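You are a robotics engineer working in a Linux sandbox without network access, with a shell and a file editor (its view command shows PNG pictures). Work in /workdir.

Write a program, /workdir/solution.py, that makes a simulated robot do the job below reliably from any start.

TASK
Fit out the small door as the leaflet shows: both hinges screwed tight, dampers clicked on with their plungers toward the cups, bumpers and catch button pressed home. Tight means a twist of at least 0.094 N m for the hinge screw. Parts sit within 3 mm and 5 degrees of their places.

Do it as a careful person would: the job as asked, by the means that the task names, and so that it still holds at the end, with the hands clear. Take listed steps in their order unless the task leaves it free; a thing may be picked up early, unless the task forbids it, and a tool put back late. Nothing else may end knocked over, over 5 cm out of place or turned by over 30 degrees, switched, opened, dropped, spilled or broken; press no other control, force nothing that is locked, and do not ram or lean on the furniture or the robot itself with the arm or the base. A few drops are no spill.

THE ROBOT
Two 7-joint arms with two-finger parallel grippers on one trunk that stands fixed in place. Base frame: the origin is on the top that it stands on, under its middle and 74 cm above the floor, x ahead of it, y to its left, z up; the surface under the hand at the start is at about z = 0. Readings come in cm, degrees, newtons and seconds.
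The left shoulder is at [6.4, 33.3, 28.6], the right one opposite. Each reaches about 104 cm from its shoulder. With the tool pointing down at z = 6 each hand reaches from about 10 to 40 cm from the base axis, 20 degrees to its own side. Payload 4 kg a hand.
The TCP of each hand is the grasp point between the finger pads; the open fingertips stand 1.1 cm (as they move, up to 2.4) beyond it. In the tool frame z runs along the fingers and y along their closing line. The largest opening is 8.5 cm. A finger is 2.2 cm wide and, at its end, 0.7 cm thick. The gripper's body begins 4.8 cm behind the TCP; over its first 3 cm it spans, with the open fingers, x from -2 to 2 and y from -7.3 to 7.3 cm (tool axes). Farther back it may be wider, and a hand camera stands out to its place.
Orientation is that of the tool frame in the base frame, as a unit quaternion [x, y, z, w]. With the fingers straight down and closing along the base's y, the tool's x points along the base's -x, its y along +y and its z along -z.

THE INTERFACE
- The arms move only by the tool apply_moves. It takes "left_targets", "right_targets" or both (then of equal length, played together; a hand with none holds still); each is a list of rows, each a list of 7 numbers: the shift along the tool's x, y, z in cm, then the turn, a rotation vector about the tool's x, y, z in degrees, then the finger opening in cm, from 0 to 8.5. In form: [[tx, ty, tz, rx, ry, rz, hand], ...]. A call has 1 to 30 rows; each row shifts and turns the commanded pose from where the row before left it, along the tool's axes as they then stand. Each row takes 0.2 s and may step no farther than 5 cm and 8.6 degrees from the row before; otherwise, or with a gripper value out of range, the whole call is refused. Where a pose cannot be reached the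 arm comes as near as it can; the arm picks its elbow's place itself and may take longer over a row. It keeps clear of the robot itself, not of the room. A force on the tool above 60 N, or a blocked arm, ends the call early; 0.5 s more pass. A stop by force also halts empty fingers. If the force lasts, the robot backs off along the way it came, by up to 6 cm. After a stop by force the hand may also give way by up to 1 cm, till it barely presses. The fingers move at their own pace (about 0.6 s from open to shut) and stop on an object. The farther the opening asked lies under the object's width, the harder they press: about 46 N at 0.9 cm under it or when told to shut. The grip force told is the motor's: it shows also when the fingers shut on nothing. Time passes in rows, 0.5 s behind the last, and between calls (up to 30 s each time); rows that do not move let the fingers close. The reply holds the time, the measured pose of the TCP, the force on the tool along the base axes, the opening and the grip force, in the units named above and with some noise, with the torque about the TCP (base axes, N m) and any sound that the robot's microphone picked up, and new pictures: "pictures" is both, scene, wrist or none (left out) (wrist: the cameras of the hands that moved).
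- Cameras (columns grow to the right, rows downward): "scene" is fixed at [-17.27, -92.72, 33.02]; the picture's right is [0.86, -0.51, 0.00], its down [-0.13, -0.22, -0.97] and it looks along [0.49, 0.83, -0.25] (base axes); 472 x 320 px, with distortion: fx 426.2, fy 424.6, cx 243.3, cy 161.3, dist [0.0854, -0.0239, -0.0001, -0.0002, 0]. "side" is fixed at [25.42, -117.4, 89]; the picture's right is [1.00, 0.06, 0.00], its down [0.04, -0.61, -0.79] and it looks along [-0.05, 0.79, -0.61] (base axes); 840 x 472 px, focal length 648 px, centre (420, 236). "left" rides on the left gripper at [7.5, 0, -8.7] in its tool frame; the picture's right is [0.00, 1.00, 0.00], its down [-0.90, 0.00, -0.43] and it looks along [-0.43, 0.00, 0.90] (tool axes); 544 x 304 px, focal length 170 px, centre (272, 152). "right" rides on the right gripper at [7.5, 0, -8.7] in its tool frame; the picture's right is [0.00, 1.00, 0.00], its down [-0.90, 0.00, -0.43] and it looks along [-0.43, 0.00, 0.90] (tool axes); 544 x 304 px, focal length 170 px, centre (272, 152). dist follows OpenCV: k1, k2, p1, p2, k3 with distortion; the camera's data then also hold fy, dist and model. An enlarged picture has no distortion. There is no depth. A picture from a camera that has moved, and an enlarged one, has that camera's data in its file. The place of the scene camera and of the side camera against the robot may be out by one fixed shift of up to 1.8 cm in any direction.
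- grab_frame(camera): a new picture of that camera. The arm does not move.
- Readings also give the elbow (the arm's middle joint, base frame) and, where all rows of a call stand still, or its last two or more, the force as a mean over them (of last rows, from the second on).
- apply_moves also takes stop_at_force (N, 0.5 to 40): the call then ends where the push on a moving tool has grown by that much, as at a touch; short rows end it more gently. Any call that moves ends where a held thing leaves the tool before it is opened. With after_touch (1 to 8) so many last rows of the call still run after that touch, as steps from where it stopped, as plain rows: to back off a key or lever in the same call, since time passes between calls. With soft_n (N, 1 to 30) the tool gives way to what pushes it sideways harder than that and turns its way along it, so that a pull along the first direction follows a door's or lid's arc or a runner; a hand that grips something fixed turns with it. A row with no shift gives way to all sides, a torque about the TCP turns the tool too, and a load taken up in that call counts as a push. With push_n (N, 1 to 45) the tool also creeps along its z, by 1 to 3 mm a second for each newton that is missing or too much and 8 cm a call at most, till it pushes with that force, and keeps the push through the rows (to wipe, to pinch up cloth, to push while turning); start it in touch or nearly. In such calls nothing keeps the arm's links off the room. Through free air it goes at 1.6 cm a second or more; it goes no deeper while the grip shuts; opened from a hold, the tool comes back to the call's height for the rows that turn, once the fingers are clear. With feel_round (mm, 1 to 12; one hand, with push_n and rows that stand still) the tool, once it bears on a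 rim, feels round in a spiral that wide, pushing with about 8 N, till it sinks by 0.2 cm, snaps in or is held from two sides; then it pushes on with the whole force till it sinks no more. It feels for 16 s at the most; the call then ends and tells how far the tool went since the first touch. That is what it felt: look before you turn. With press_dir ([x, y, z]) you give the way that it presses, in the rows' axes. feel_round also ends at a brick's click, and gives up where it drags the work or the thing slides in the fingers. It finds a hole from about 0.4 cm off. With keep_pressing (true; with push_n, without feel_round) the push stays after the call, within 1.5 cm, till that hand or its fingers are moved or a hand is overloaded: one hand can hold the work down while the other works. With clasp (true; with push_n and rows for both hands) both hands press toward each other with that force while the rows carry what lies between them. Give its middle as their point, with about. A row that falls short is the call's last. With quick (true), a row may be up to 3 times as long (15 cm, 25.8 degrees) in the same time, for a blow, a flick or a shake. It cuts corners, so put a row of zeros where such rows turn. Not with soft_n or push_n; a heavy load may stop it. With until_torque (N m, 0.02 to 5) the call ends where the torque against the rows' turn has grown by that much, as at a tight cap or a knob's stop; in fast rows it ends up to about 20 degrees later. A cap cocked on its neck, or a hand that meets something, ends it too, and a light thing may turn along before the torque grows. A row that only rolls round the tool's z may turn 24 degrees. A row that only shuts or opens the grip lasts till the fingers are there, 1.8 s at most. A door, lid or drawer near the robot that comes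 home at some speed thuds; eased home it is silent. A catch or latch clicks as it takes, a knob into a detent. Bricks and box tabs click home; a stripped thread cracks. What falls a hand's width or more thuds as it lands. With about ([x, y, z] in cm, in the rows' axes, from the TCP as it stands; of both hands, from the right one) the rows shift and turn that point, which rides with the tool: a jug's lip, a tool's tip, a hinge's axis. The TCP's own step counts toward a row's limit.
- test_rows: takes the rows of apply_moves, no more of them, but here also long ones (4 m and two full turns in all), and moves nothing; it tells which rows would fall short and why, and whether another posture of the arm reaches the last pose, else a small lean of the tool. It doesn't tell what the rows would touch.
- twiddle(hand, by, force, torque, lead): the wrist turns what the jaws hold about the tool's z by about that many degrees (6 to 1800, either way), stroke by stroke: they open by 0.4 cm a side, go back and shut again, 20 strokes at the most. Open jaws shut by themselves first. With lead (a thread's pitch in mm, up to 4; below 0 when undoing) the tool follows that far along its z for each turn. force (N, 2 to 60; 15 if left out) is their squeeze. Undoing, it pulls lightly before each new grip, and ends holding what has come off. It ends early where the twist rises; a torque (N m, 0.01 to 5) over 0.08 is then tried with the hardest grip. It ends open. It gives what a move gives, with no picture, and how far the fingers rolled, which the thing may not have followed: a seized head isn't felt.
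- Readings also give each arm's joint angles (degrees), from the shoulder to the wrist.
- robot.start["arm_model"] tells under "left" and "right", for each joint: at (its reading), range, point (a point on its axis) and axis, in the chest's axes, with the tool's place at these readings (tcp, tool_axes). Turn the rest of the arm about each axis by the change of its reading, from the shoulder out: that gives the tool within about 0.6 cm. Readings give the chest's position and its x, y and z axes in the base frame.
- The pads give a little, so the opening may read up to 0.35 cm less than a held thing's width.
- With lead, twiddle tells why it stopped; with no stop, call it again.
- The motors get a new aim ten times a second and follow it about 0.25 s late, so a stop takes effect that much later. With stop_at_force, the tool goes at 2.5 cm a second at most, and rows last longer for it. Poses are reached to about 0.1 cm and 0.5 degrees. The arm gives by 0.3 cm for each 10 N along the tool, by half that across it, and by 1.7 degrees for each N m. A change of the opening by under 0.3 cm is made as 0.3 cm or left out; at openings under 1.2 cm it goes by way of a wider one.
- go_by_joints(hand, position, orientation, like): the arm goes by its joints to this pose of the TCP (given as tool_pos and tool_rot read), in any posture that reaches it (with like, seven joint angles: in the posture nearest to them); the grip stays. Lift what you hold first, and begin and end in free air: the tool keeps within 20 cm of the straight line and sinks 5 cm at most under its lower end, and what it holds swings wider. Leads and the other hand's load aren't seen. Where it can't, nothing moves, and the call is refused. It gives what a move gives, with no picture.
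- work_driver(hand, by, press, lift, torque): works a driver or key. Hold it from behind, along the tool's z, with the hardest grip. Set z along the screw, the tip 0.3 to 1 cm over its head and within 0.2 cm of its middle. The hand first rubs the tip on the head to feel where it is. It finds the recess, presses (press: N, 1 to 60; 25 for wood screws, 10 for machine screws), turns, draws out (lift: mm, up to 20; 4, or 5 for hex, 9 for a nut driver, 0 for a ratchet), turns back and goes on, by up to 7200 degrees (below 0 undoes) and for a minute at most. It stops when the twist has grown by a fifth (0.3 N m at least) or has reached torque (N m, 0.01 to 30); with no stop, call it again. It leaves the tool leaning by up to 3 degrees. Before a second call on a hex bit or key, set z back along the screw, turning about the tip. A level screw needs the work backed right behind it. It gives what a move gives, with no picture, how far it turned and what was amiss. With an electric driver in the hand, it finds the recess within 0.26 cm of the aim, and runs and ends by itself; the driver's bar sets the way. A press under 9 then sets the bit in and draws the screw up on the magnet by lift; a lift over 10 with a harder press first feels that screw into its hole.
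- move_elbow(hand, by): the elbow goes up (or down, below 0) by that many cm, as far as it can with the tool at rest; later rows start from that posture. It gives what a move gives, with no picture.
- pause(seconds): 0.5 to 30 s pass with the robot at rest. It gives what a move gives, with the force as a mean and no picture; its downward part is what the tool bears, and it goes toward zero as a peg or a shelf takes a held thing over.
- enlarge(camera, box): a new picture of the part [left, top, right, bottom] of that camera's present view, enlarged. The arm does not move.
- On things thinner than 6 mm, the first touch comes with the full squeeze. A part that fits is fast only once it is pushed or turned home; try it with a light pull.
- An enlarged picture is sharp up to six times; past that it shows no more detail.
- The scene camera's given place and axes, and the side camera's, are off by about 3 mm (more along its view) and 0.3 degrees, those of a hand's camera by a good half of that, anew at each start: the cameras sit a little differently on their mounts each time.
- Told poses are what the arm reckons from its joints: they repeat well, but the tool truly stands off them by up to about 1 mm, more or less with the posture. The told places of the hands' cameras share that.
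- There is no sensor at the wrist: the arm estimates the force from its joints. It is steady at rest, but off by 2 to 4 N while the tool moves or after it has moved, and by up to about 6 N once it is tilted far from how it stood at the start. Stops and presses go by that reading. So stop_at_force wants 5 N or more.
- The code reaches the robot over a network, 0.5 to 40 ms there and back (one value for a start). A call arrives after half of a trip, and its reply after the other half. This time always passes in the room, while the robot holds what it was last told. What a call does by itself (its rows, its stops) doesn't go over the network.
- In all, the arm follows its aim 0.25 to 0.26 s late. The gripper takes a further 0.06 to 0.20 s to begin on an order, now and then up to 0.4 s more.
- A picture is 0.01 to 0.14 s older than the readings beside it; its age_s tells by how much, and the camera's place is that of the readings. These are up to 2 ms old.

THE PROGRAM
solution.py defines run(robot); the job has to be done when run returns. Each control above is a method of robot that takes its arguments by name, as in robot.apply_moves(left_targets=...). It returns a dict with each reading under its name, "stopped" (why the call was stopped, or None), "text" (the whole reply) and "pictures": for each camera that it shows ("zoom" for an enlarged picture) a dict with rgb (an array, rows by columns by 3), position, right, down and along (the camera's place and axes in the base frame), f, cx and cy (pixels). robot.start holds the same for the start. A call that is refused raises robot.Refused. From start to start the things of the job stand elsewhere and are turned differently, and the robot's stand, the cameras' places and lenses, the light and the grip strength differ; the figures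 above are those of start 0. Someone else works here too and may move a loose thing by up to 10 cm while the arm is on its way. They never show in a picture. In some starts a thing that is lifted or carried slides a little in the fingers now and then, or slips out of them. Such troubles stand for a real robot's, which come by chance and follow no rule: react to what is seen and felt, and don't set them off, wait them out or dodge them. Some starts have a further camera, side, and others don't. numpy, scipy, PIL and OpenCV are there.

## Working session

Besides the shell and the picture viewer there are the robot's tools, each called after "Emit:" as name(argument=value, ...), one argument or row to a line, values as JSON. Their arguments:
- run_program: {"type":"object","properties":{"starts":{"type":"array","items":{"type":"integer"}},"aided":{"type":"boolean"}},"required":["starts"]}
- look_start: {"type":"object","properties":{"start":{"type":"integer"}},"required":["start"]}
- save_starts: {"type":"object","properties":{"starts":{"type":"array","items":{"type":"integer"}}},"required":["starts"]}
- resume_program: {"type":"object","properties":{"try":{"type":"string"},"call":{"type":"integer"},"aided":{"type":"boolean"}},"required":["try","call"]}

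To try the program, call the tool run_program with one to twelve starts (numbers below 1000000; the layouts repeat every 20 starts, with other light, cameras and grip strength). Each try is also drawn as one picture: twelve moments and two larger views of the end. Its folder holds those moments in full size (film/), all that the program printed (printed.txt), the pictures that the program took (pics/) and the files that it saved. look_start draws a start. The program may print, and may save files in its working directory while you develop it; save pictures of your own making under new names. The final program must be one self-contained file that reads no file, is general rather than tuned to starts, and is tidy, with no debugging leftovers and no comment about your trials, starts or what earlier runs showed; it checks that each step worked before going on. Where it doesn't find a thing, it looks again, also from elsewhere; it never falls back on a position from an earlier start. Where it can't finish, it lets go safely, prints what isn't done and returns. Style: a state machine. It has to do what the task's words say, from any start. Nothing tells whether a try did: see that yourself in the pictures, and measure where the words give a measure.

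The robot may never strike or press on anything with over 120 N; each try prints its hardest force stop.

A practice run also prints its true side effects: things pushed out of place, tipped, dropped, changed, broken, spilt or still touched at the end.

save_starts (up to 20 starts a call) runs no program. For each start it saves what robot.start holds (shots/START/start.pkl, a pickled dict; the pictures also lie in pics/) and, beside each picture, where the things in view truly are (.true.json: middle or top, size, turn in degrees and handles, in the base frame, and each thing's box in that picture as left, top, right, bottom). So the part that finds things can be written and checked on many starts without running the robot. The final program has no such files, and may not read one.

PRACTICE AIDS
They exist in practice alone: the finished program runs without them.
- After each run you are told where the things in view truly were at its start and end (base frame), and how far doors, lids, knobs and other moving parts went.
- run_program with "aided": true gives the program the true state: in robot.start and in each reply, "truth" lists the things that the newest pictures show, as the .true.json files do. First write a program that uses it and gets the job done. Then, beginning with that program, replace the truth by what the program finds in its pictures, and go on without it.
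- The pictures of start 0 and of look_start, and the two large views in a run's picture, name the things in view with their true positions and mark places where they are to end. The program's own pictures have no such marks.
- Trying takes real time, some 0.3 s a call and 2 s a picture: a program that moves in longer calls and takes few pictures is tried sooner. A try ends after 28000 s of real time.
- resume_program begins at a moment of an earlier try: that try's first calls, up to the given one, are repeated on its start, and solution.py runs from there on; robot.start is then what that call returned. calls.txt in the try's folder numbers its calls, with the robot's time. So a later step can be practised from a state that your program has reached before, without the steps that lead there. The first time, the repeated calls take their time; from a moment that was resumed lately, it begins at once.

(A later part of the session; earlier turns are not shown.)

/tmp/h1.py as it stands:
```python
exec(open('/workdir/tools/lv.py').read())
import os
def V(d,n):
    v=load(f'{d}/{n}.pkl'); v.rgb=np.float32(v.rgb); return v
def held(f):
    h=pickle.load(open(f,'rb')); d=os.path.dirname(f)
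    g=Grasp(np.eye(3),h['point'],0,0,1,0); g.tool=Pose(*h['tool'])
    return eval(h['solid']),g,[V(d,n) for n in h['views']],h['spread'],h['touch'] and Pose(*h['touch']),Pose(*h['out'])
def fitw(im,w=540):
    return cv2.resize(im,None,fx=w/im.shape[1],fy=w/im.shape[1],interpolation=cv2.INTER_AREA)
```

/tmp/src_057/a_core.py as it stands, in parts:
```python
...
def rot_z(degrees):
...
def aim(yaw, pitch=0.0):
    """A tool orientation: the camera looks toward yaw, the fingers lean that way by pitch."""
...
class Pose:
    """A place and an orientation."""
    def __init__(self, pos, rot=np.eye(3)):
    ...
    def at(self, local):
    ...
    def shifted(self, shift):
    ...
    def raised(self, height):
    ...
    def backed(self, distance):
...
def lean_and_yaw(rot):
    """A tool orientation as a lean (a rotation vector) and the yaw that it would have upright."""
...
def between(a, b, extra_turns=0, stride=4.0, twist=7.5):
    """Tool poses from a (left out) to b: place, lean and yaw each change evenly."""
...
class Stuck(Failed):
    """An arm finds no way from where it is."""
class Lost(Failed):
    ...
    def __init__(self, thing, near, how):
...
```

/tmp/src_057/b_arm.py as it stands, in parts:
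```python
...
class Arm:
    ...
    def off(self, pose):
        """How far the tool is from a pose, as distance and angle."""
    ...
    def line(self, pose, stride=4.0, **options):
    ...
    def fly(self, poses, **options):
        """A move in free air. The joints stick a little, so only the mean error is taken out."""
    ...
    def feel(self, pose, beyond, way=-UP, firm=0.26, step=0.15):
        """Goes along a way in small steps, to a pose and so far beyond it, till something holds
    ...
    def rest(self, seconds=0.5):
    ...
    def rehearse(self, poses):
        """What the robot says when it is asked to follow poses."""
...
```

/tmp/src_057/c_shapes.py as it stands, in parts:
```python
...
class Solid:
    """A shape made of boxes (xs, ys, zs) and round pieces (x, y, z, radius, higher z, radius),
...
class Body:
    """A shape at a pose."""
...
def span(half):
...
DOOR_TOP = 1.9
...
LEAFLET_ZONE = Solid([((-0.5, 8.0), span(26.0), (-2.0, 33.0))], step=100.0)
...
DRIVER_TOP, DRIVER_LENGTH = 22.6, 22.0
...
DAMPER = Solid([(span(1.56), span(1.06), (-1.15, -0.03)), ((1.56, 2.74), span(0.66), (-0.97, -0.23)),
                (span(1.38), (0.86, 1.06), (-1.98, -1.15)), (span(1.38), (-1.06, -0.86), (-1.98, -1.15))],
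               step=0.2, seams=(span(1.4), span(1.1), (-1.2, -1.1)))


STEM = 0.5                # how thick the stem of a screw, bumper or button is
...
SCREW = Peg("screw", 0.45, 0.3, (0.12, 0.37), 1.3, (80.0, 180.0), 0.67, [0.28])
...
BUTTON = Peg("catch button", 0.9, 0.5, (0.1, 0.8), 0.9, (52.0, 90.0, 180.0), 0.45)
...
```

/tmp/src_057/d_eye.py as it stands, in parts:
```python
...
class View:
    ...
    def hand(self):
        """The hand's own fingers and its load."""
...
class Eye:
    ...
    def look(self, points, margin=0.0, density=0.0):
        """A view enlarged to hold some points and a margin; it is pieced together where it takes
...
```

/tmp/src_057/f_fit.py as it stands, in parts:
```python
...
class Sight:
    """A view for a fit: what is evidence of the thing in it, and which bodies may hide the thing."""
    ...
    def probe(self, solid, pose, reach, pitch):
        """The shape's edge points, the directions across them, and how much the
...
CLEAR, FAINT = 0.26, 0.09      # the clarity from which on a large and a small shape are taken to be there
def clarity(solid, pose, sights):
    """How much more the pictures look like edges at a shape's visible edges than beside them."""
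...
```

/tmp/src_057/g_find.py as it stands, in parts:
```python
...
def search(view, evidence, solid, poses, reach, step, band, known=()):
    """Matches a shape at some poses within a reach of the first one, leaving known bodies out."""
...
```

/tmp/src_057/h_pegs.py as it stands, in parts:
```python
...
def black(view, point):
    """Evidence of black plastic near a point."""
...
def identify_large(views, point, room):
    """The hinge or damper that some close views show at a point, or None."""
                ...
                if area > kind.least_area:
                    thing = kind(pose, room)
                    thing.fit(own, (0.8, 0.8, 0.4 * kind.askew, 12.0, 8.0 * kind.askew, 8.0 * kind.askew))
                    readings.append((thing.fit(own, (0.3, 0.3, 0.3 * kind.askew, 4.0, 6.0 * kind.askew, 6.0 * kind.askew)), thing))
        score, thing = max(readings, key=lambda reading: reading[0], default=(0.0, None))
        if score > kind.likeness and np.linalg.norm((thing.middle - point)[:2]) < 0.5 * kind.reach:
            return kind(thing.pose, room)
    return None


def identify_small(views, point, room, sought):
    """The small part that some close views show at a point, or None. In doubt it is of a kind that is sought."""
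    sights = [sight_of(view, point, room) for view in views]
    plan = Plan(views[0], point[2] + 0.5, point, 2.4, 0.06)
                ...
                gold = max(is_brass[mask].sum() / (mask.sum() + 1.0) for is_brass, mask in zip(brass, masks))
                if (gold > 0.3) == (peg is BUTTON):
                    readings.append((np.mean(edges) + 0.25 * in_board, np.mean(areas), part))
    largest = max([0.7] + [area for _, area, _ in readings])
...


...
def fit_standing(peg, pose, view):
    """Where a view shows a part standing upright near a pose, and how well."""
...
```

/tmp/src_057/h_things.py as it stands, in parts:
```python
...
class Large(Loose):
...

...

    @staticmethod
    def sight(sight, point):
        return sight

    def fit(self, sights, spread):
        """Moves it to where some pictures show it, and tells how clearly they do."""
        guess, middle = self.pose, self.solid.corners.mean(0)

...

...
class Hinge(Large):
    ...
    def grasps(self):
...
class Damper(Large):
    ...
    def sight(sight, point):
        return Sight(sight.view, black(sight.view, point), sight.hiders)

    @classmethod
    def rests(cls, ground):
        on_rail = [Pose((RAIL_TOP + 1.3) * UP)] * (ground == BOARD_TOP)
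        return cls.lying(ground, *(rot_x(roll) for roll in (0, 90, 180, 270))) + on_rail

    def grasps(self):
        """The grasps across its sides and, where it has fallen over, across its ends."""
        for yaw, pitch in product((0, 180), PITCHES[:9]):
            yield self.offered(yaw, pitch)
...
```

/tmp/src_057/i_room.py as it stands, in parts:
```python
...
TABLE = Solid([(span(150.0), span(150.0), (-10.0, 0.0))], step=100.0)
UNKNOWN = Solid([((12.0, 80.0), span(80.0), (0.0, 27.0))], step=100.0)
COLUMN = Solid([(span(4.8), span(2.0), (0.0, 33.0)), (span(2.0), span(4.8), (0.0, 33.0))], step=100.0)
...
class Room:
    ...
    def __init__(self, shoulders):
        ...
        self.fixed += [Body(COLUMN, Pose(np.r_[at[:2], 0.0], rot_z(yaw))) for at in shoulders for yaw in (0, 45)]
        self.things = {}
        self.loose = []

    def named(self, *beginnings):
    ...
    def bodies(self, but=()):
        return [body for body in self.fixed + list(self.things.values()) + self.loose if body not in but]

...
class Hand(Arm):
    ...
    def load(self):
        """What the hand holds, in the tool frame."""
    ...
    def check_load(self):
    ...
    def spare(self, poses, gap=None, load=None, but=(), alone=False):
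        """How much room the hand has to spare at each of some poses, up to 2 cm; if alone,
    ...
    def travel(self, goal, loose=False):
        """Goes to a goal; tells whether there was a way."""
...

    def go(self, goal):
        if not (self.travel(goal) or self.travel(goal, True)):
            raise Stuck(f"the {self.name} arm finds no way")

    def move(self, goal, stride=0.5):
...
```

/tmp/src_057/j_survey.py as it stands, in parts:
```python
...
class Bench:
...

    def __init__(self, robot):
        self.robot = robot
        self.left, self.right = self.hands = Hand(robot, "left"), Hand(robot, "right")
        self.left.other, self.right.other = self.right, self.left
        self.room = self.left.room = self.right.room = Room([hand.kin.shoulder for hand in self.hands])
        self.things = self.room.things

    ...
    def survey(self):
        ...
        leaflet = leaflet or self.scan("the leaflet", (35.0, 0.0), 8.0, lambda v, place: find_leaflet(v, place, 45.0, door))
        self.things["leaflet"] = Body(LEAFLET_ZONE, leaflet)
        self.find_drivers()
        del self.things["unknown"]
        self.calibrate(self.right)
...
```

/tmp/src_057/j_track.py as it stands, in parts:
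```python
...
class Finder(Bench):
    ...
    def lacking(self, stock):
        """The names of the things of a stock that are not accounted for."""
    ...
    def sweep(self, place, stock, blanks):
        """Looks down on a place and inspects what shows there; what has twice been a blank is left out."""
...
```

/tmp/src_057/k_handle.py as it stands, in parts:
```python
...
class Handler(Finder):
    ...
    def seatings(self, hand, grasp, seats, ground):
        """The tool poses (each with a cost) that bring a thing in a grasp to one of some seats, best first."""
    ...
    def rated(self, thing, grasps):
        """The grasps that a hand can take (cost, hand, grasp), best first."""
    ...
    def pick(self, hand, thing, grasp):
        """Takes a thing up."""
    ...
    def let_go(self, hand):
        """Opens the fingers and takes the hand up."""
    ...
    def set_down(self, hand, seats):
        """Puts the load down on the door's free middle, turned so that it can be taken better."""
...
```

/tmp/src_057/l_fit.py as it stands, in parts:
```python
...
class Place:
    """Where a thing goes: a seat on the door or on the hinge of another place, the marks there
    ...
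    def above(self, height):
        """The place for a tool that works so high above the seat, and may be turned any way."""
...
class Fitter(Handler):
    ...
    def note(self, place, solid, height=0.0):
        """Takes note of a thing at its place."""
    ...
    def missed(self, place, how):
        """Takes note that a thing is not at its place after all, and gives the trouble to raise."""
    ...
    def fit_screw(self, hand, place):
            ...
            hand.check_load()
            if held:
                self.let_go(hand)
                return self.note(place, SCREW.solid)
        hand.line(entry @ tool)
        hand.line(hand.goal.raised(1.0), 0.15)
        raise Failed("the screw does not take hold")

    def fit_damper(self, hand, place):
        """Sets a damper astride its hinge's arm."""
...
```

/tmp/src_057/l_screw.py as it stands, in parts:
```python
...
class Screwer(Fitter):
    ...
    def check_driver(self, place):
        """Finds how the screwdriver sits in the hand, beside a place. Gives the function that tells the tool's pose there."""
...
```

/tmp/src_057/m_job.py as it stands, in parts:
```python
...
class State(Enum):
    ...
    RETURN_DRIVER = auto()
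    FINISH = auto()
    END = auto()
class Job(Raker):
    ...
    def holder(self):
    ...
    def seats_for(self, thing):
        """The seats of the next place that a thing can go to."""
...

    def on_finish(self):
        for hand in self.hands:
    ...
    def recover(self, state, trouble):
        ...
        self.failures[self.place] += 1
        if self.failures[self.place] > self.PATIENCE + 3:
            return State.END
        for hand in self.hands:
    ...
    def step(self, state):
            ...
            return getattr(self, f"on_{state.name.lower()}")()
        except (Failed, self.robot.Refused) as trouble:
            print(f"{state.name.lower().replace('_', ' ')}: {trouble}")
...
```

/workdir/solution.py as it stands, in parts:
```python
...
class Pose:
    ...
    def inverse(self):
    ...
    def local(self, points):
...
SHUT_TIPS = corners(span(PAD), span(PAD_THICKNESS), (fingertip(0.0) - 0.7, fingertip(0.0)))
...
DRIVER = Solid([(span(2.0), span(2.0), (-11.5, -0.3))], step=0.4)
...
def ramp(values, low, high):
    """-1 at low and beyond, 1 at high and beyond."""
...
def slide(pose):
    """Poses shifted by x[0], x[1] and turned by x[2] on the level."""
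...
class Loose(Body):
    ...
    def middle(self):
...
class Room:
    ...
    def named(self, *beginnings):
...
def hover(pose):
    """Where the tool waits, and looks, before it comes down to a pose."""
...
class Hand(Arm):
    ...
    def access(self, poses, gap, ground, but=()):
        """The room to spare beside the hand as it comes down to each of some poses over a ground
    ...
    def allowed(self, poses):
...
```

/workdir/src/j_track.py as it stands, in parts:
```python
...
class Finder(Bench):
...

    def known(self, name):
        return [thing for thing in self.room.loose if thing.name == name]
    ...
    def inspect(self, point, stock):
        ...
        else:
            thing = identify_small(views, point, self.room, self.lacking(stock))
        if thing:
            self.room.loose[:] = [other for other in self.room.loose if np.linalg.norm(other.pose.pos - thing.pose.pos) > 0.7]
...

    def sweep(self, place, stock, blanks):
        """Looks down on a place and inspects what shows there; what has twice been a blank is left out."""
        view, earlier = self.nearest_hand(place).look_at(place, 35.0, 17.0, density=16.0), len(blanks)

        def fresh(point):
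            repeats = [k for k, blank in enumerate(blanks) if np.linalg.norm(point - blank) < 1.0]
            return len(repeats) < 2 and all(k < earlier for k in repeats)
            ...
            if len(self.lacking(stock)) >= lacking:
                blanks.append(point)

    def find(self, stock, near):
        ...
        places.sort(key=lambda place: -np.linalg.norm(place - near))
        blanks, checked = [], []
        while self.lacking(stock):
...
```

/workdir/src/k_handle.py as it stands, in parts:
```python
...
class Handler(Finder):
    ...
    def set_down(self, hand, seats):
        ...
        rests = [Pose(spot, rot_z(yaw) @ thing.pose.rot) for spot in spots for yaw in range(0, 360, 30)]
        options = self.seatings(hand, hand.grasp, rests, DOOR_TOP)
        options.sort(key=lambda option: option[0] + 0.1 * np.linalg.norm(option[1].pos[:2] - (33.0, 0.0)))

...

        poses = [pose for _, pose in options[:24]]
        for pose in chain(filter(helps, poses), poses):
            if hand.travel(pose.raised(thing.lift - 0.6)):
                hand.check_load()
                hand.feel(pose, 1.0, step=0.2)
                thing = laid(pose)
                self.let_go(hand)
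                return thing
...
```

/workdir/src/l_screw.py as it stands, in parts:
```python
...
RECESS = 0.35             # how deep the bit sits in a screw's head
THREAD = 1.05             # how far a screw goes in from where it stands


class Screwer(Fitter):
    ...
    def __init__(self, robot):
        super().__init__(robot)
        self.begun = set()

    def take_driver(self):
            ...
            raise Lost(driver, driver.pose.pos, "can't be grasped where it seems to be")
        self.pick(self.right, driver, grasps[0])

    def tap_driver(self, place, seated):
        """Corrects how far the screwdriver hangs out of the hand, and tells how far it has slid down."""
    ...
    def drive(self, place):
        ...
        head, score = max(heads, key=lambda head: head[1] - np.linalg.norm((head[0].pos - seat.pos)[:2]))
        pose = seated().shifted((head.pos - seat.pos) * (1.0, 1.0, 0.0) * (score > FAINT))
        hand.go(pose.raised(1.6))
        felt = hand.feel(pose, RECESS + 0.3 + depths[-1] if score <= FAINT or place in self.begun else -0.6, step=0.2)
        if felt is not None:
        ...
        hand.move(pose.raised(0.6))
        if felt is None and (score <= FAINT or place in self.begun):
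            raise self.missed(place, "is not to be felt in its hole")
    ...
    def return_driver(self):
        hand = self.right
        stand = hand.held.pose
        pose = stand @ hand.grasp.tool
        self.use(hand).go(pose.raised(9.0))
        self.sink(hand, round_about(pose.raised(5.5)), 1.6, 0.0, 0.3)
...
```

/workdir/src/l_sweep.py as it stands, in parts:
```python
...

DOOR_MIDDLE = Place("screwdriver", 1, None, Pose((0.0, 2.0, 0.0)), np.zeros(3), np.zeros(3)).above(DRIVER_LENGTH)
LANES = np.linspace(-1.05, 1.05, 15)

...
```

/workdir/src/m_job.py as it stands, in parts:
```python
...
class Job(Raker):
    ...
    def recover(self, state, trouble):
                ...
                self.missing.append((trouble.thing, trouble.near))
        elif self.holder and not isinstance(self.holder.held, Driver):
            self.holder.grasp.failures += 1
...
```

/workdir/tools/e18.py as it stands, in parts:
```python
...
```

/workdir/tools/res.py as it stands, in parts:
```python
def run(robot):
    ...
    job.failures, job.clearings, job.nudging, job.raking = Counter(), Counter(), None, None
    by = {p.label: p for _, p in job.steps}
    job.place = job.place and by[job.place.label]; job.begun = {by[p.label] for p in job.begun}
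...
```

```bash
cd /workdir; cat > /tmp/ed1.py <<'E'
exec(open('/workdir/tools/ed.py').read())
# wall
sub('i_room.py','''UNKNOWN = Solid(''','''WALL = Solid([((18.5, 40.0), span(150.0), (0.0, 150.0))], step=100.0)      # behind the leaflet's foot
UNKNOWN = Solid(''')
sub('i_room.py','''        self.things = {}
        self.loose = []
''','''        self.walls = []
        self.things = {}
        self.loose = []
''')
sub('i_room.py','''        return [body for body in self.fixed + list(self.things.values()) + self.loose if body not in but]''',
'''        return [body for body in (*self.fixed, *self.walls, *self.things.values(), *self.loose) if body not in but]''')
sub('j_survey.py','''        self.things["leaflet"] = Body(LEAFLET_ZONE, leaflet)
''','''        self.things["leaflet"] = Body(LEAFLET_ZONE, leaflet)
        self.room.walls = [Body(WALL, Pose(leaflet.pos))]
''')
# last resort
sub('i_room.py','''    def go(self, goal):
        if not (self.travel(goal) or self.travel(goal, True)):
            raise Stuck(f"the {self.name} arm finds no way")
''','''    def rise(self):
        """Takes the hand high up by any plain way that the robot says it can follow; tells whether there was one."""
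        here, gap = self.goal, max(self.opening, self.gap)
        wanted = min(0.2, self.spare([here], gap, self.load)[0] - 0.15)
        for step, over, rot in product((here.raised(4.0), here.backed(5.0), here.raised(10.0)), (here, self.hub),
                                       (aim(lean_and_yaw(here.rot)[1]), here.rot)):
            poses = between(here, step, 0, 2.0) + between(step, Pose(np.r_[over.pos[:2], 38.0], rot), 0, 2.0, 4.0)
            if self.spare(poses, gap, self.load).min() > wanted and "short" not in self.rehearse(poses):
                self.fly(poses, stop_at_force=15.0)
                self.check_load()
                return True
        return False

    def go(self, goal):
        for again in (False, True):
            if (not again or self.rise()) and (self.travel(goal) or self.travel(goal, True)):
                return
        raise Stuck(f"the {self.name} arm finds no way")
''')
# set down
sub('k_handle.py','''        options = self.seatings(hand, hand.grasp, rests, DOOR_TOP)
        options.sort(''','''        for drop in (0.0, 0.2, 0.4, 0.7):       # what the fingers need to open above the door
            if options := self.seatings(hand, hand.grasp, [rest.raised(drop) for rest in rests], DOOR_TOP):
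                break
        options.sort(''')
sub('k_handle.py','''        poses = [pose for _, pose in options[:24]]
''','''        poses = [pose.raised(-drop) for _, pose in options[:24]]
''')
sub('k_handle.py','''                hand.feel(pose, 1.0, step=0.2)
''','''                hand.feel(pose, 1.0, step=0.2)
                hand.line(hand.goal.raised(drop))
''')
# plunger
sub('c_shapes.py','''seams=(span(1.4), span(1.1), (-1.2, -1.1)))
''','''seams=(span(1.4), span(1.1), (-1.2, -1.1)))
PLUNGER = Solid([((1.56, 2.74), span(0.66), (-0.97, -0.23))], step=0.08, seams=((1.5, 1.7), span(1.0), span(2.0)))
''')
sub('h_things.py','''    def fit(self, sights, spread):
        """Moves it''','''    @staticmethod
    def right_way_round(pose, views, hiders):
        return pose

    def fit(self, sights, spread):
        """Moves it''')
sub('h_things.py','''        return Sight(sight.view, black(sight.view, point), sight.hiders)
''','''        return Sight(sight.view, black(sight.view, point), sight.hiders)

    @staticmethod
    def right_way_round(pose, views, hiders):
        """The pose, or the one turned end for end, whichever has the plunger where the views show it."""
        def shown(guess):
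            return clarity(PLUNGER, guess, [Sight(view, None, [*hiders, Body(DAMPER, guess)]) for view in views])

        return max(pose, pose @ Pose(np.zeros(3), rot_z(180.0)), key=shown)
''')
sub('h_pegs.py','''            return kind(thing.pose, room)
''','''            return kind(kind.right_way_round(thing.pose, views, room.fittings), room)
''')
# strictness
cut('h_pegs.py','def identify_small','    sights = [sight_of','''def identify_small(views, point, room, sought, least):
    """The small part that some close views show at a point, or None. Unless it is of brass, each
    view has to show it with some least certainty. In doubt it is of a kind that is sought."""
''')
sub('h_pegs.py','''                if (gold > 0.3) == (peg is BUTTON):
''','''                fills = [sight.layers[mask, 2].clip(0.0).sum() / (mask.sum() + 1.0) for sight, mask in zip(sights, masks)]
                certain = gold > 0.3 or np.min(edges + 0.5 * np.maximum(fills, 0.5)) > least
                if certain and (gold > 0.3) == (peg is BUTTON):
''')
sub('j_track.py','''    def known(self, name):''','''    def __init__(self, robot):
        super().__init__(robot)
        self.blanks = []        # the points where an inspection has found nothing
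        self.certainty = 0.73   # how plainly a small part has to show; less after each search in vain

    def known(self, name):''')
sub('j_track.py','self.lacking(stock))\n        if thing:','self.lacking(stock), self.certainty)\n        if thing:')
sub('j_track.py','''    def sweep(self, place, stock, blanks):''','''    def sweep(self, place, stock):''')
sub('j_track.py','density=16.0), len(blanks)','density=16.0), len(self.blanks)')
sub('j_track.py','enumerate(blanks)','enumerate(self.blanks)')
sub('j_track.py','                blanks.append(point)','                self.blanks.append(point)')
sub('j_track.py','        blanks, checked = [], []','        checked = []')
sub('j_track.py','stock, blanks)\n            else:\n','stock)\n            else:\n                self.blanks, self.certainty = [], self.certainty - 0.08\n')
# driver
sub('l_screw.py','''        pose = seated().shifted((head.pos - seat.pos) * (1.0, 1.0, 0.0) * (score > FAINT))
''','''        aside = (head.pos - seat.pos) * (1.0, 1.0, 0.0)
        seen = score > FAINT and np.linalg.norm(aside) < 0.25
        pose, unsure = seated().shifted(aside * seen), place in self.begun or not seen
''')
sub('l_screw.py','if score <= FAINT or place in self.begun else -0.6','if unsure else -0.6')
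sub('l_screw.py','if felt is None and (score <= FAINT or place in self.begun):','if felt is None and unsure:')
sub('l_screw.py','''        self.begun = set()
''','''        self.begun = set()      # the places of the screws that have been worked on
        self.stand = None       # how the screwdriver stood in its block when it was first taken
''')
sub('l_screw.py','''        self.pick(self.right, driver, grasps[0])
''','''        self.pick(self.right, driver, grasps[0])
        self.stand = self.stand or driver.pose
''')
sub('l_screw.py','''        stand = hand.held.pose
        pose = stand @ hand.grasp.tool
''','''        stand = self.stand or hand.held.pose
        if hand.grasp.failures:
            self.check_driver(DOOR_MIDDLE)
        pose = stand @ hand.grasp.tool
''')
sub('l_sweep.py','''DOOR_MIDDLE = Place("screwdriver", 1, None, Pose((0.0, 2.0, 0.0)), np.zeros(3), np.zeros(3)).above(DRIVER_LENGTH)
''','')
sub('l_screw.py','''from where it stands
''','''from where it stands
DOOR_MIDDLE = Place("screwdriver", 1, None, Pose((0.0, 2.0, 0.0)), np.zeros(3), np.zeros(3)).above(DRIVER_LENGTH)
''')
sub('m_job.py','elif self.holder and not isinstance(self.holder.held, Driver):','elif self.holder:')
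E
python3 /tmp/ed1.py; cat tools/ed.py; grep -n "identify_small" tools/dbg.py src/*.py | cut -c1-170; python3 tools/undef.py; grep -n "def __bool__\|def __len__" src/a_core.py
```

```text
def sub(f,a,b,n=1):
    f='/workdir/src/'+f; s=open(f).read(); assert s.count(a)>=1,(f,a); assert n!=1 or s.count(a)==1,('ambiguous',f,a); open(f,'w').write(s.replace(a,b))
def cut(f,a,b,new):
    f='/workdir/src/'+f; s=open(f).read(); i=s.index(a); j=s.index(b,i+1) if b else len(s); open(f,'w').write(s[:i]+new+s[j:])
tools/dbg.py:111:for _n in ('fit_seated_hinge', 'fit_offered', 'fit_standing', 'fit_door', 'identify_small', 'identify_large'): trace(_G, _n)
src/h_pegs.py:104:def identify_small(views, point, room, sought, least):
src/j_track.py:48:            thing = identify_small(views, point, self.room, self.lacking(stock), self.certainty)
undefined: []
unused: []
long lines: 8 lines 2952
```

```bash
cd /workdir; cat > /tmp/w6.py <<'E'
exec(open('/workdir/tools/off.py').read())
for r,cs in (('057_start3002',(1958,1992,2029,2820,2916,3082)),('057_start3007',(960,1116,1329,1403))):
    for c in cs:
        job=ck(r,c); h=job.right
        if h.held: print(r[-4:],c,h.held.pose.pos.round(2),round(h.held.pose.yaw),'tip in tool',h.load.pose.at((0,0,-22)).round(2),'tool in driver',h.grasp.tool.pos.round(2))
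E
python3 /tmp/w6.py; python3 - <<'E'
import re,glob,numpy as np
out=[]
for f in glob.glob('/workdir/runs/0[45]*/log.txt'):
    st=''
    for l in open(f):
        if 'STATE' in l: st=l
        m=re.search(r'fit_standing \(\S+ \[([^\]]*)\].*-> \(\[([^\]]*)\]\S+ (\S+)\)',l)
        if m and 'DRIVE ' in st:
            a,b=np.array(m[1].split(),float),np.array(m[2].split(),float)
            if a[2]>3.3: out.append((np.linalg.norm(a-b),float(m[3]),f.split('/')[3][4:],l.split()[0]))
out.sort(reverse=True); print(len(out),[(round(d,2),s,r,c) for d,s,r,c in out[:8]]); print(sorted([(s,round(d,2)) for d,s,_,_ in out])[:12])
E
W=200 tools/lg 057_start3002 2916 2960 | head; sed -n 2925,2927p runs/057_start3002/calls.txt; ls runs/057_start3002/film
```

```text
3002 1958 [ 42.58 -26.07  22.6 ] -176 tip in tool [ 0.03 -0.06 19.77] tool in driver [ 0.    0.02 -2.23]
3002 1992 [ 42.58 -26.07  22.6 ] -176 tip in tool [ 0.17  0.06 19.76] tool in driver [-0.    0.02 -2.24]
3002 2029 [ 42.58 -26.07  22.6 ] -176 tip in tool [ 0.17  0.04 19.77] tool in driver [-0.    0.02 -2.23]
3002 2820 [ 43.04 -25.56  22.6 ] -176 tip in tool [-0.07  0.05 19.72] tool in driver [-0.   -0.01 -2.28]
3002 2916 [ 43.04 -25.56  22.6 ] -176 tip in tool [-0.57 -0.15 19.84] tool in driver [-0.   -0.01 -2.15]
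3002 3082 [ 43.04 -25.56  22.6 ] -176 tip in tool [-0.57 -0.15 19.84] tool in driver [-0.   -0.01 -2.15]
3007 960 [ 42.02 -22.89  22.6 ] 169 tip in tool [ 0.04  0.05 19.73] tool in driver [-0.   -0.02 -2.27]
3007 1116 [ 42.02 -22.89  22.6 ] 169 tip in tool [ 0.2   0.07 19.74] tool in driver [-0.   -0.02 -2.26]
3007 1329 [ 41.9  -23.02  22.6 ] -180 tip in tool [-0.01  0.06 19.71] tool in driver [-0.   -0.01 -2.29]
3007 1403 [ 41.9  -23.02  22.6 ] -180 tip in tool [ 0.25  0.14 19.74] tool in driver [-0.   -0.01 -2.26]
138 [(np.float64(0.53), 0.15, 'start3007', '[1050'), (np.float64(0.37), 0.15, 'start1013', '[1017'), (np.float64(0.25), 0.13, 'start1013', '[1050'), (np.float64(0.22), 0.08, 'start2005', '[1058'), (np.float64(0.21), 0.11, 'start2016', '[1711'), (np.float64(0.19), 0.06, 'start3002', '[2014'), (np.float64(0.17), 0.31, 'start1011', '[2046'), (np.float64(0.17), 0.17, 'start1000', '[2105')]
[(0.04, np.float64(0.08)), (0.06, np.float64(0.19)), (0.08, np.float64(0.22)), (0.11, np.float64(0.21)), (0.13, np.float64(0.25)), (0.14, np.float64(0.04)), (0.15, np.float64(0.37)), (0.15, np.float64(0.53)), (0.17, np.float64(0.02)), (0.17, np.float64(0.05)), (0.17, np.float64(0.06)), (0.17, np.float64(0.17))]
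[2916 3541s] STATE RETURN_DRIVER damper 1
[2928 3551s] feel right [ 43.04 -25.55 25.95] -> 0.86 | (-0,4,4;-2) (2,-1,2;-2) (3,-1,11;-0) (5,-1,24;4) (3,-1,-2;-1)
[2939 3559s] feel right [ 43.14 -25.54 25.95] -> 0.89 | (-3,5,2;-2) (-0,-2,4;-2) (2,-1,14;0) (5,-0,25;5) (-6,5,-1;-1)
[2954 3570s] feel right [ 42.94 -25.55 25.95] -> 0.34 | (-1,-3,-4;-3) (4,-2,5;-0) (-1,-1,17;0) (-1,-1,22;4) (-8,-6,-1;-1)
2925 3548.7 s apply_moves
2926 3549.4 s apply_moves
2927 3550.1 s apply_moves
00_0s.png
01_106s.png
02_222s.png
03_531s.png
04_900s.png
05_1238s.png
06_1688s.png
07_2302s.png
08_2994s.png
09_3676s.png
10_4297s.png
11_4783s.png
```

```bash
cd /workdir; cat > /tmp/ed2.py <<'E'
exec(open('/workdir/tools/ed.py').read())
sub('l_screw.py','''        seen = score > FAINT and np.linalg.norm(aside) < 0.25
        pose, unsure = seated().shifted(aside * seen), place in self.begun or not seen
''','''        pose = seated().shifted(aside * (score > FAINT))
        unsure = place in self.begun or score <= FAINT or np.linalg.norm(aside) > 0.2
''')
sub('l_fit.py','''            if held:
                self.let_go(hand)
                return self.note(place, SCREW.solid)
''','''            if held:
                self.let_go(hand)
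                self.note(place, SCREW.solid)
                head, score = fit_standing(SCREW, probe, hand.look(probe.pos, 2.2))
                if score - 0.3 * np.linalg.norm(head.pos - probe.pos) < 0.5 * FAINT:
                    raise self.missed(place, "has fallen out of its hole")
                return
''')
E
python3 /tmp/ed2.py; awk 'length>130 {print FILENAME":"FNR": "length}' src/*.py; awk 'length>120' src/*.py | wc -l; grep -h "fit_standing" runs/057_*/log.txt | grep "2.33\]\|2.2[0-9]\]\|2.[3-6][0-9]*\]y" | sed 's/.* //; s/)//' | sort -n | tr '\n' ' '
```

```text
src/g_find.py:83: 131
src/h_pegs.py:26: 162
src/h_pegs.py:97: 131
src/k_handle.py:79: 131
src/k_handle.py:117: 131
src/k_handle.py:134: 135
src/k_handle.py:148: 132
src/l_fit.py:73: 135
53
0.06 0.11 0.18 0.36 0.36 0.39 0.40 0.42 0.42 0.44 0.44 0.45 0.45 0.45 0.45 0.46 0.46 0.47 0.47 0.47 0.49 0.49 0.50 
```

```bash
cd /workdir; python3 - <<'E'
s=open('tools/res.py').read()
s=s.replace("    by = {p.label","    job.__dict__.setdefault('blanks', []); job.__dict__.setdefault('certainty', 0.73); job.__dict__.setdefault('stand', None)\n    job.room.walls = [Body(WALL, Pose(job.things['leaflet'].pose.pos))]\n    by = {p.label")
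open('tools/res.py','w').write(s)
E
echo "057_start3001 2" > tools/resume.txt; sed -i 's/>= 25/>= 45/' tools/e18.py; tools/mk tools/res.py; grep -n "^33[0-9] " runs/057_start3001/ck.txt | cut -c1-60; ls runs/057_start3001/ck_03*
```

```text
runs/057_start3001/ck_0320.pkl
runs/057_start3001/ck_0337.pkl
runs/057_start3001/ck_0338.pkl
```

Emit:
resume_program(
  try="057_start3001",
  call=337,
)

```text
start 3001: the program ran to its end; ended at 748 s after 242 calls; force stops 0; side effects: none; picture: runs/058_start3001/film.png
truly, at the start (base frame, cm): small door middle [31.0, -2.8, 1.0], turned -89.0 degrees; soft-close hinge middle [42.4, 30.7, 2.2], turned -48.0 degrees; soft-close hinge middle [34.7, 18.8, 2.4], turned -92.0 degrees; clip-on damper middle [25.0, 27.6, 3.7], turned -92.0 degrees; clip-on damper middle [24.7, 19.3, 3.7], turned -92.0 degrees; hinge screw middle [21.3, -43.7, 0.3], turned 118.0 degrees; hinge screw middle [16.5, -33.9, 0.3], turned 114.0 degrees; hinge screw middle [17.6, -43.7, 0.3], turned 29.0 degrees; hinge screw middle [18.5, -29.5, 0.3], turned -127.0 degrees; push-in bumper middle [29.1, -23.0, 0.6], turned 47.0 degrees; push-in bumper middle [32.9, -24.3, 0.6], turned 95.0 degrees; catch button middle [36.6, -31.4, 0.6], turned 100.0 degrees; electric cross screwdriver middle [41.5, -32.5, 15.9], turned -72.0 degrees; cross screwdriver middle [44.3, -40.6, 10.1], turned -72.0 degrees; way bar (green end pushed in: it drives in; red: o middle [41.0, -32.6, 10.8], slid to 0.5 (shut -0.5, open 0.5); door leaflet middle [61.3, -2.5, 13.3], turned -89.0 degrees
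truly, at the end (base frame, cm): small door middle [30.9, -2.9, 1.0], turned -89.0 degrees; soft-close hinge middle [19.1, 5.3, 2.1], turned -89.0 degrees; soft-close hinge middle [19.5, -11.8, 2.1], turned -87.0 degrees; clip-on damper middle [25.0, 27.6, 3.7], turned -92.0 degrees; clip-on damper middle [24.7, 19.3, 3.7], turned -92.0 degrees; hinge screw middle [22.7, 3.0, 2.7], turned -173.0 degrees; hinge screw middle [16.5, -33.9, 0.3], turned 114.0 degrees; hinge screw middle [18.5, -29.5, 0.3], turned -127.0 degrees; push-in bumper middle [32.9, -24.3, 0.6], turned 95.0 degrees; catch button middle [36.6, -31.4, 0.6], turned 100.0 degrees; hinge board middle [31.3, 23.2, 1.7], turned -92.0 degrees; cross screwdriver middle [44.3, -40.6, 10.1], turned -72.0 degrees; electric cross screwdriver middle [41.5, -32.5, 15.9], turned -72.0 degrees; way bar (green end pushed in: it drives in; red: o middle [41.0, -32.6, 10.8], slid to 0.5 (shut -0.5, open 0.5); screw board middle [26.0, -32.5, 1.1], turned -90.0 degrees; door leaflet middle [61.3, -2.5, 13.3], turned -89.0 degrees
truly, parts that move: way bar (green end pushed in: it drives in; red: o slides from -5 (shut) to 5 (open) mm: 5 at the start, 5 to 5 on the way, 5 at the end; electric cross screwdriver shaft turns from 0 (shut) to 360 (open) degrees: 0 at the start, 0 to 0 on the way, 0 at the end
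Not done: screw 3, screw 4, screw 1, screw 2, damper 1, damper 2, bumper 1, bumper 2, catch button 1
```

```bash
cd /workdir; tools/lq 058_start3001 0 300 | cut -c1-170 | head -50
```

```text
(no output)
```

```bash
cd /workdir; tools/lq 058_start3001 0 9000 | cut -c1-170 | head -50; cat runs/058_start3001/printed.txt
```

```text
337 RESUME (np.float64(0.02645751311064769), '/workdir/runs/057_start3001/ck_0337.pkl', 2)
337 STATE SEEK screw 1
349 = identify_small ([32.06 -2.07 1.9 ] . (screw) 0.73) -> screw80@[32.06 -2.74 2.38]y82.3t80.0
349 STATE PICK screw 1
352 > pick (right screw80@[32.06 -2.74 2.38]y82.3t80.0 Pw0.5c-0.1) lean [ 0. -0. 0.] yaw 82 spare [2.]
360 = refit (screw80@[32.06 -2.74 2.38]y82.3t80.0 v0360 .) -> 0.80
f-0.00 371 grip right 0.4 [ 0. 0.4 -0.6]
372 STATE PASS_OVER screw 1
383 = fit_offered (screw80@[32.05 -2.72 2.38]y82.3t80.0 [32.96 4.02 10.98]y-65.9t64.8 .) -> ([33.08 4.18 11.02]y-66.0t64.3 0.31)
fNone 391 grip left 0.88 [-0.6 0.8 -3.6]
396 STATE FIT screw 1
402 = fit_seated_hinge (v0402 [22.68 5.49 2.15]y-179.1 ) -> ([22.63 5.48 2.15]y-178.3 0.32)
f0.14 417 = held (v0417) shift [-0.11 -0.03 0.14] turn [-0.8 1. 0.04] score 0.68
f-0.06 434 tugged True from [22.69 7.95 5.27] e [-4.85 4.68 13. ] F [-2.4 0.4 1.7] -> lag 23 dF 4.3
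439 = fit_standing (. [22.59 7.87 3.31]y-38.3 v0439) -> ([22.57 7.88 3.31]y-38.3 0.22)
439 STATE PICK screw 2
442 > pick (right screw80@[ 21.71 -43.59 0.48]y173.4t80.0 Mw0.9c0.3) lean [ 2. 20. -0.] yaw 173 spare [0.31]
450 = refit (screw80@[ 21.71 -43.59 0.48]y173.4t80.0 v0450 .) -> 1.05
f0.00 461 grip right 0.88 [-2.5 0.4 1.1]
462 STATE SET_DOWN screw 2
f-0.02 477 STATE SEEK screw 2
488 = identify_small ([31.12 -2.79 1.9 ] . (screw) 0.73) -> screw80@[31.9 -2.78 2.38]y174.6t80.0
488 STATE PICK screw 2
491 > pick (right screw80@[31.9 -2.78 2.38]y174.6t80.0 Pw0.5c-0.1) lean [-0. 0. 0.] yaw 175 spare [2.]
499 = refit (screw80@[31.9 -2.78 2.38]y174.6t80.0 v0499 .) -> 0.81
f-0.01 510 grip right 0.4 [ 0.5 -0.8 0.8]
511 STATE PASS_OVER screw 2
521 = fit_offered (screw80@[31.88 -2.78 2.38]y174.5t80.0 [33.02 3.92 10.94]y-66.3t65.0 .) -> ([33.07 4.05 11. ]y-70.2t61.9 0.30)
fNone 529 grip left 0.88 [ 1.2 2.5 -2.6]
534 STATE FIT screw 2
541 = fit_seated_hinge (v0541 [22.63 5.48 2.15]y-178.3 ) -> ([22.68 5.51 2.15]y-178.8 0.33)
f0.04 557 = held (v0557) shift [-0.1 -0.03 0.04] turn [0.19 1.01 0.04] score 0.67
f-0.08 574 tugged True from [22.76 2.99 5.14] e [ 0.86 1.57 11. ] F [-1.2 0.7 2. ] -> lag 22 dF 5.0
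579 = fit_standing (. [22.72 3.1 3.29]y-138.8 v0579) -> ([22.7 3.06 3.29]y-138.8 0.29)
Not done: screw 3, screw 4, screw 1, screw 2, damper 1, damper 2, bumper 1, bumper 2, catch button 1
```

```bash
cd /workdir; cp -r src /tmp/src_058; for x in g_find.py:83 h_pegs.py:26 h_pegs.py:97 k_handle.py:79 k_handle.py:117 k_handle.py:134 k_handle.py:148 l_fit.py:73; do sed -n "${x#*:}p" src/${x%:*}; done; sed -n 1,40p src/a_core.py; sed -n 134,150p src/a_core.py; grep -n "#" src/[cdeg]_*.py | cut -d: -f3- | cut -c1-150; grep -n "print(\|open(\|import " src/*.py | grep -v a_core
```

```text
    fits = [(cross, *fit(DRIVER, slide(Pose(cross, guess.rot)), (0.15, 0.15, 10.0), [Sight(view, evidence)])) for cross in crosses]
    return np.minimum(ramp(light, ground - 0.2 * (ground - darkest), darkest + 0.45 * (ground - darkest)), ramp(blur(view.tones[..., 1], 0.05 * scale), 0.6, 0.3))
                    readings.append((thing.fit(own, (0.3, 0.3, 0.3 * kind.askew, 4.0, 6.0 * kind.askew, 6.0 * kind.askew)), thing))
        grasp.tool = thing.pose.inverse() @ hand.pose.shifted(hand.goal.rot[:, 1] * hand.pose.local(thing.pose.at(grasp.point))[1])
        edges = [body.pose.yaw + quarter for body in self.room.grounds + self.room.named("block") for quarter in range(0, 360, 90)]
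            met = np.all(np.abs(start.shifted(1.6 * way).local(points) - (0.0, 0.0, 1.0)) < SHUT_TIPS.max(0) - (0.1, 0.1, 1.1), axis=1)
                if cost < 9.0 and hand.access(path, 0.0, thing.ground, [thing]).min() > 0.0 and hand.allowed(path + [hover(start)]):
        """Takes the hand to a step off a place, in the axes of its base. Gives the function that tells the tool's pose at the seat."""
"""Fits out the small door: hinges, screws, dampers, bumpers and catch button.

Lengths are in cm, angles in degrees and forces in N, all in the base frame unless said otherwise.
"""
import heapq
from collections import Counter
from copy import copy
from enum import Enum, auto
from functools import cached_property, lru_cache
from itertools import chain, groupby, islice, product

import cv2
import numpy as np
from scipy import ndimage
from scipy.optimize import least_squares
from scipy.spatial import ConvexHull
from scipy.spatial.transform import Rotation

# ----------------------------------------------------------------------------- geometry

UP = np.array([0.0, 0.0, 1.0])
DOWN = np.diag([-1.0, 1.0, -1.0])      # fingers straight down, closing along y


def unit(v):
    v = np.asarray(v, float)
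    return v / np.maximum(np.linalg.norm(v, axis=-1, keepdims=True), 1e-9)


def turn(axis, degrees):
    """The matrix of a turn about a unit axis."""
    x, y, z = axis
    k = np.array([[0.0, -z, y], [z, 0.0, -x], [-y, x, 0.0]])
    a = np.radians(degrees)
    return np.eye(3) + np.sin(a) * k + (1.0 - np.cos(a)) * (k @ k)


def rot_x(degrees):
    return turn((1.0, 0.0, 0.0), degrees)



class Failed(Exception):
    """A step did not work."""


class Stuck(Failed):
    """An arm finds no way from where it is."""


class Lost(Failed):
    """A thing is gone from where it was, near some place."""

    def __init__(self, thing, near, how):
        super().__init__(f"the {thing.name} {how}")
        self.thing, self.near = thing, near
# ----------------------------------------------------------------------------- shapes
PAD = 1.1                 # half the width of a finger's pad
# The door: the origin is the middle of its top face, the cups lie toward -y.
HINGE_SEATS = np.array([[-8.5, -8.1, 0.0], [8.5, -8.1, 0.0]])       # between each hinge's screw holes
# The boards that the parts come on, and the block with the screwdrivers: the origin is on top.
# The leaflet: the origin is the middle of its foot; it leans back toward x.
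# The screwdrivers: the origin is on top of the handle; the electric one's bar lies along x.
# A hinge: the origin is on top of its flange, between the screw holes; x runs along its arm.
# A damper: the origin is on top of its body; x runs toward the plunger.
STEM = 0.5                # how thick the stem of a screw, bumper or button is
CHAMFER = 0.075           # at its tip
# ----------------------------------------------------------------------------- the hand and its camera
# ----------------------------------------------------------------------------- the door
# ----------------------------------------------------------------------------- finding the larger things
src/m_job.py:211:            print(f"{state.name.lower().replace('_', ' ')}: {trouble}")
src/m_job.py:218:        print("Not done: " + ", ".join(dict.fromkeys(left)) if left else "The door is fitted out.")
```

```bash
cd /workdir; cat > /tmp/ed3.py <<'E'
exec(open('/workdir/tools/ed.py').read())
sub('g_find.py','''    fits = [(cross, *fit(DRIVER, slide(Pose(cross, guess.rot)), (0.15, 0.15, 10.0), [Sight(view, evidence)])) for cross in crosses]''',
'''    sights = [Sight(view, evidence)]
    fits = [(cross, *fit(DRIVER, slide(Pose(cross, guess.rot)), (0.15, 0.15, 10.0), sights)) for cross in crosses]''')
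sub('h_pegs.py','''darkest + 0.45 * (ground - darkest)), ramp(''','''darkest + 0.45 * (ground - darkest)),
                      ramp(''')
sub('h_pegs.py','''                    thing = kind(pose, room)
                    thing.fit(own, (0.8, 0.8, 0.4 * kind.askew, 12.0, 8.0 * kind.askew, 8.0 * kind.askew))
                    readings.append((thing.fit(own, (0.3, 0.3, 0.3 * kind.askew, 4.0, 6.0 * kind.askew, 6.0 * kind.askew)), thing))''',
'''                    thing, askew = kind(pose, room), kind.askew
                    thing.fit(own, (0.8, 0.8, 0.4 * askew, 12.0, 8.0 * askew, 8.0 * askew))
                    readings.append((thing.fit(own, (0.3, 0.3, 0.3 * askew, 4.0, 6.0 * askew, 6.0 * askew)), thing))''')
sub('k_handle.py','''        grasp.tool = thing.pose.inverse() @ hand.pose.shifted(hand.goal.rot[:, 1] * hand.pose.local(thing.pose.at(grasp.point))[1])''',
'''        off_centre = hand.pose.local(thing.pose.at(grasp.point))[1]
        grasp.tool = thing.pose.inverse() @ hand.pose.shifted(off_centre * hand.goal.rot[:, 1])''')
sub('k_handle.py','''        edges = [body.pose.yaw + quarter for body in self.room.grounds + self.room.named("block") for quarter in range(0, 360, 90)]''',
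'''        edges = [body.pose.yaw + quarter for body in self.room.grounds + self.room.named("block")
                 for quarter in range(0, 360, 90)]''')
sub('k_handle.py','''            met = np.all(np.abs(start.shifted(1.6 * way).local(points) - (0.0, 0.0, 1.0)) < SHUT_TIPS.max(0) - (0.1, 0.1, 1.1), axis=1)
            if met.mean() > 0.08:''','''            ahead = start.shifted(1.6 * way).local(points) - (0.0, 0.0, 1.0)
            if np.all(np.abs(ahead) < SHUT_TIPS.max(0) - (0.1, 0.1, 1.1), axis=1).mean() > 0.08:''')
sub('k_handle.py','''                if cost < 9.0 and hand.access(path, 0.0, thing.ground, [thing]).min() > 0.0 and hand.allowed(path + [hover(start)]):''',
'''                if (cost < 9.0 and hand.access(path, 0.0, thing.ground, [thing]).min() > 0.0
                        and hand.allowed(path + [hover(start)])):''')
sub('l_fit.py','''in the axes of its base. Gives the function''','''in the axes of its base.
        Gives the function''')
sub('m_job.py','''    FINISH = auto()''','''    GIVE_UP = auto()
    FINISH = auto()''')
sub('m_job.py','''    def on_finish(self):''','''    def on_give_up(self):
        """Lowers a part that is still held straight down until it touches, and lets it go there."""
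        hand = self.holder
        if hand and not isinstance(hand.held, Driver):
            hand.line(Pose(np.r_[hand.goal.pos[:2], 2.0], hand.goal.rot), 0.5, stop_at_force=6.0)
            self.let_go(hand)
        return State.FINISH

    def on_finish(self):''')
sub('m_job.py','''PATIENCE + 3:
            return State.END''','''PATIENCE + 3:
            return State.END if state in (State.GIVE_UP, State.FINISH) else State.GIVE_UP''')
sub('m_job.py','except (Failed, self.robot.Refused) as trouble:','except (Failed, self.robot.Refused, ValueError, cv2.error) as trouble:')
E
python3 /tmp/ed3.py; python3 tools/undef.py; cat src/[a-z]_*.py > solution.py; python3 -m pyflakes solution.py 2>&1 | head; python3 -c "import solution"; cat > /tmp/w7.py <<'E'
exec(open('/workdir/tools/off.py').read())
def small(run,a,b,p):
    job=ck(run,a); p=np.array(p); job.room.loose[:]=[t for t in job.room.loose if np.linalg.norm(t.middle[:2]-p[:2])>2.0]
    print(run,a,_short(identify_small([W(run,a),W(run,b)],p,job.room,['screw'],0.73)))
small('057_start3002',1062,1066,(4.12,-68.02,0)); small('057_start3002',1137,1141,(36.97,-71.94,0)); small('057_start3004',705,709,(16.3,11.92,1.9))
small('057_start3002',1701,1705,(20.14,5.76,1.9)); small('044_start1019',1074,1078,(15.97,-22.64,0))
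job=ck('057_start3002',3440); job.room.loose[:]=[t for t in job.room.loose if t.name!='damper']
import re
l=[x for x in open(R('057_start3002')+'/log.txt') if x.startswith('[3447') and 'identify_large' in x][0]; a,b=map(int,re.findall(r'v(\d+)',l)[:2])
print(_short(identify_large([W('057_start3002',a),W('057_start3002',b)],np.array([31.71,-1.45,1.9]),job.room)))
# set-down with the fingers low
job=ck('057_start3004',3727); job.room.walls=[]; h=job.left; calls=[]
h.travel=lambda *a:True; h.check_load=lambda:None; h.feel=lambda p,*a,**k:calls.append(p.pos); h.line=lambda p,*a,**k:calls.append(p.pos-h.goal.pos); job.let_go=lambda h:None; h.allowed=job.right.allowed=lambda p:True
print(_short(job.set_down(h,job.seats_for(h.held))),calls)
# stock places still reachable with the wall
for r in ('057_start3004','057_start3011','049_start2009'):
    job=ck(r,150); job.room.walls=[Body(WALL,Pose(job.things['leaflet'].pose.pos))]
    print(r,[(t.name,round(job.rated(t,t.grasps())[0][0],1)) for t in job.room.loose if t.name=='hinge'],len(job.rated(job.things['driver'],job.things['driver'].grasps())))
E
timeout 400 python3 /tmp/w7.py
```

```text
undefined: []
unused: []
long lines: 0 lines 2971
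python3.13: No module named pyflakes
057_start3002 1062 None
057_start3002 1137 None
057_start3004 705 None
057_start3002 1701 screw80@[20.29  5.19  2.38]y110.5t80.0
044_start1019 1074 screw180@[ 15.86 -22.67   0.27]y-180.0t0.0
damper@[32.06 -0.96  2.95]y151.3t90.3
bumper90@[33.22  3.33  2.5 ]y-101.4t90.0 [array([33.24,  2.06,  4.63]), array([0. , 0. , 0.2])]
057_start3004 [('hinge', np.float64(1.8)), ('hinge', np.float64(1.8))] 4
057_start3011 [('hinge', np.float64(1.7)), ('hinge', np.float64(1.8))] 4
049_start2009 [('hinge', np.float64(1.8)), ('hinge', np.float64(2.6))] 4
```

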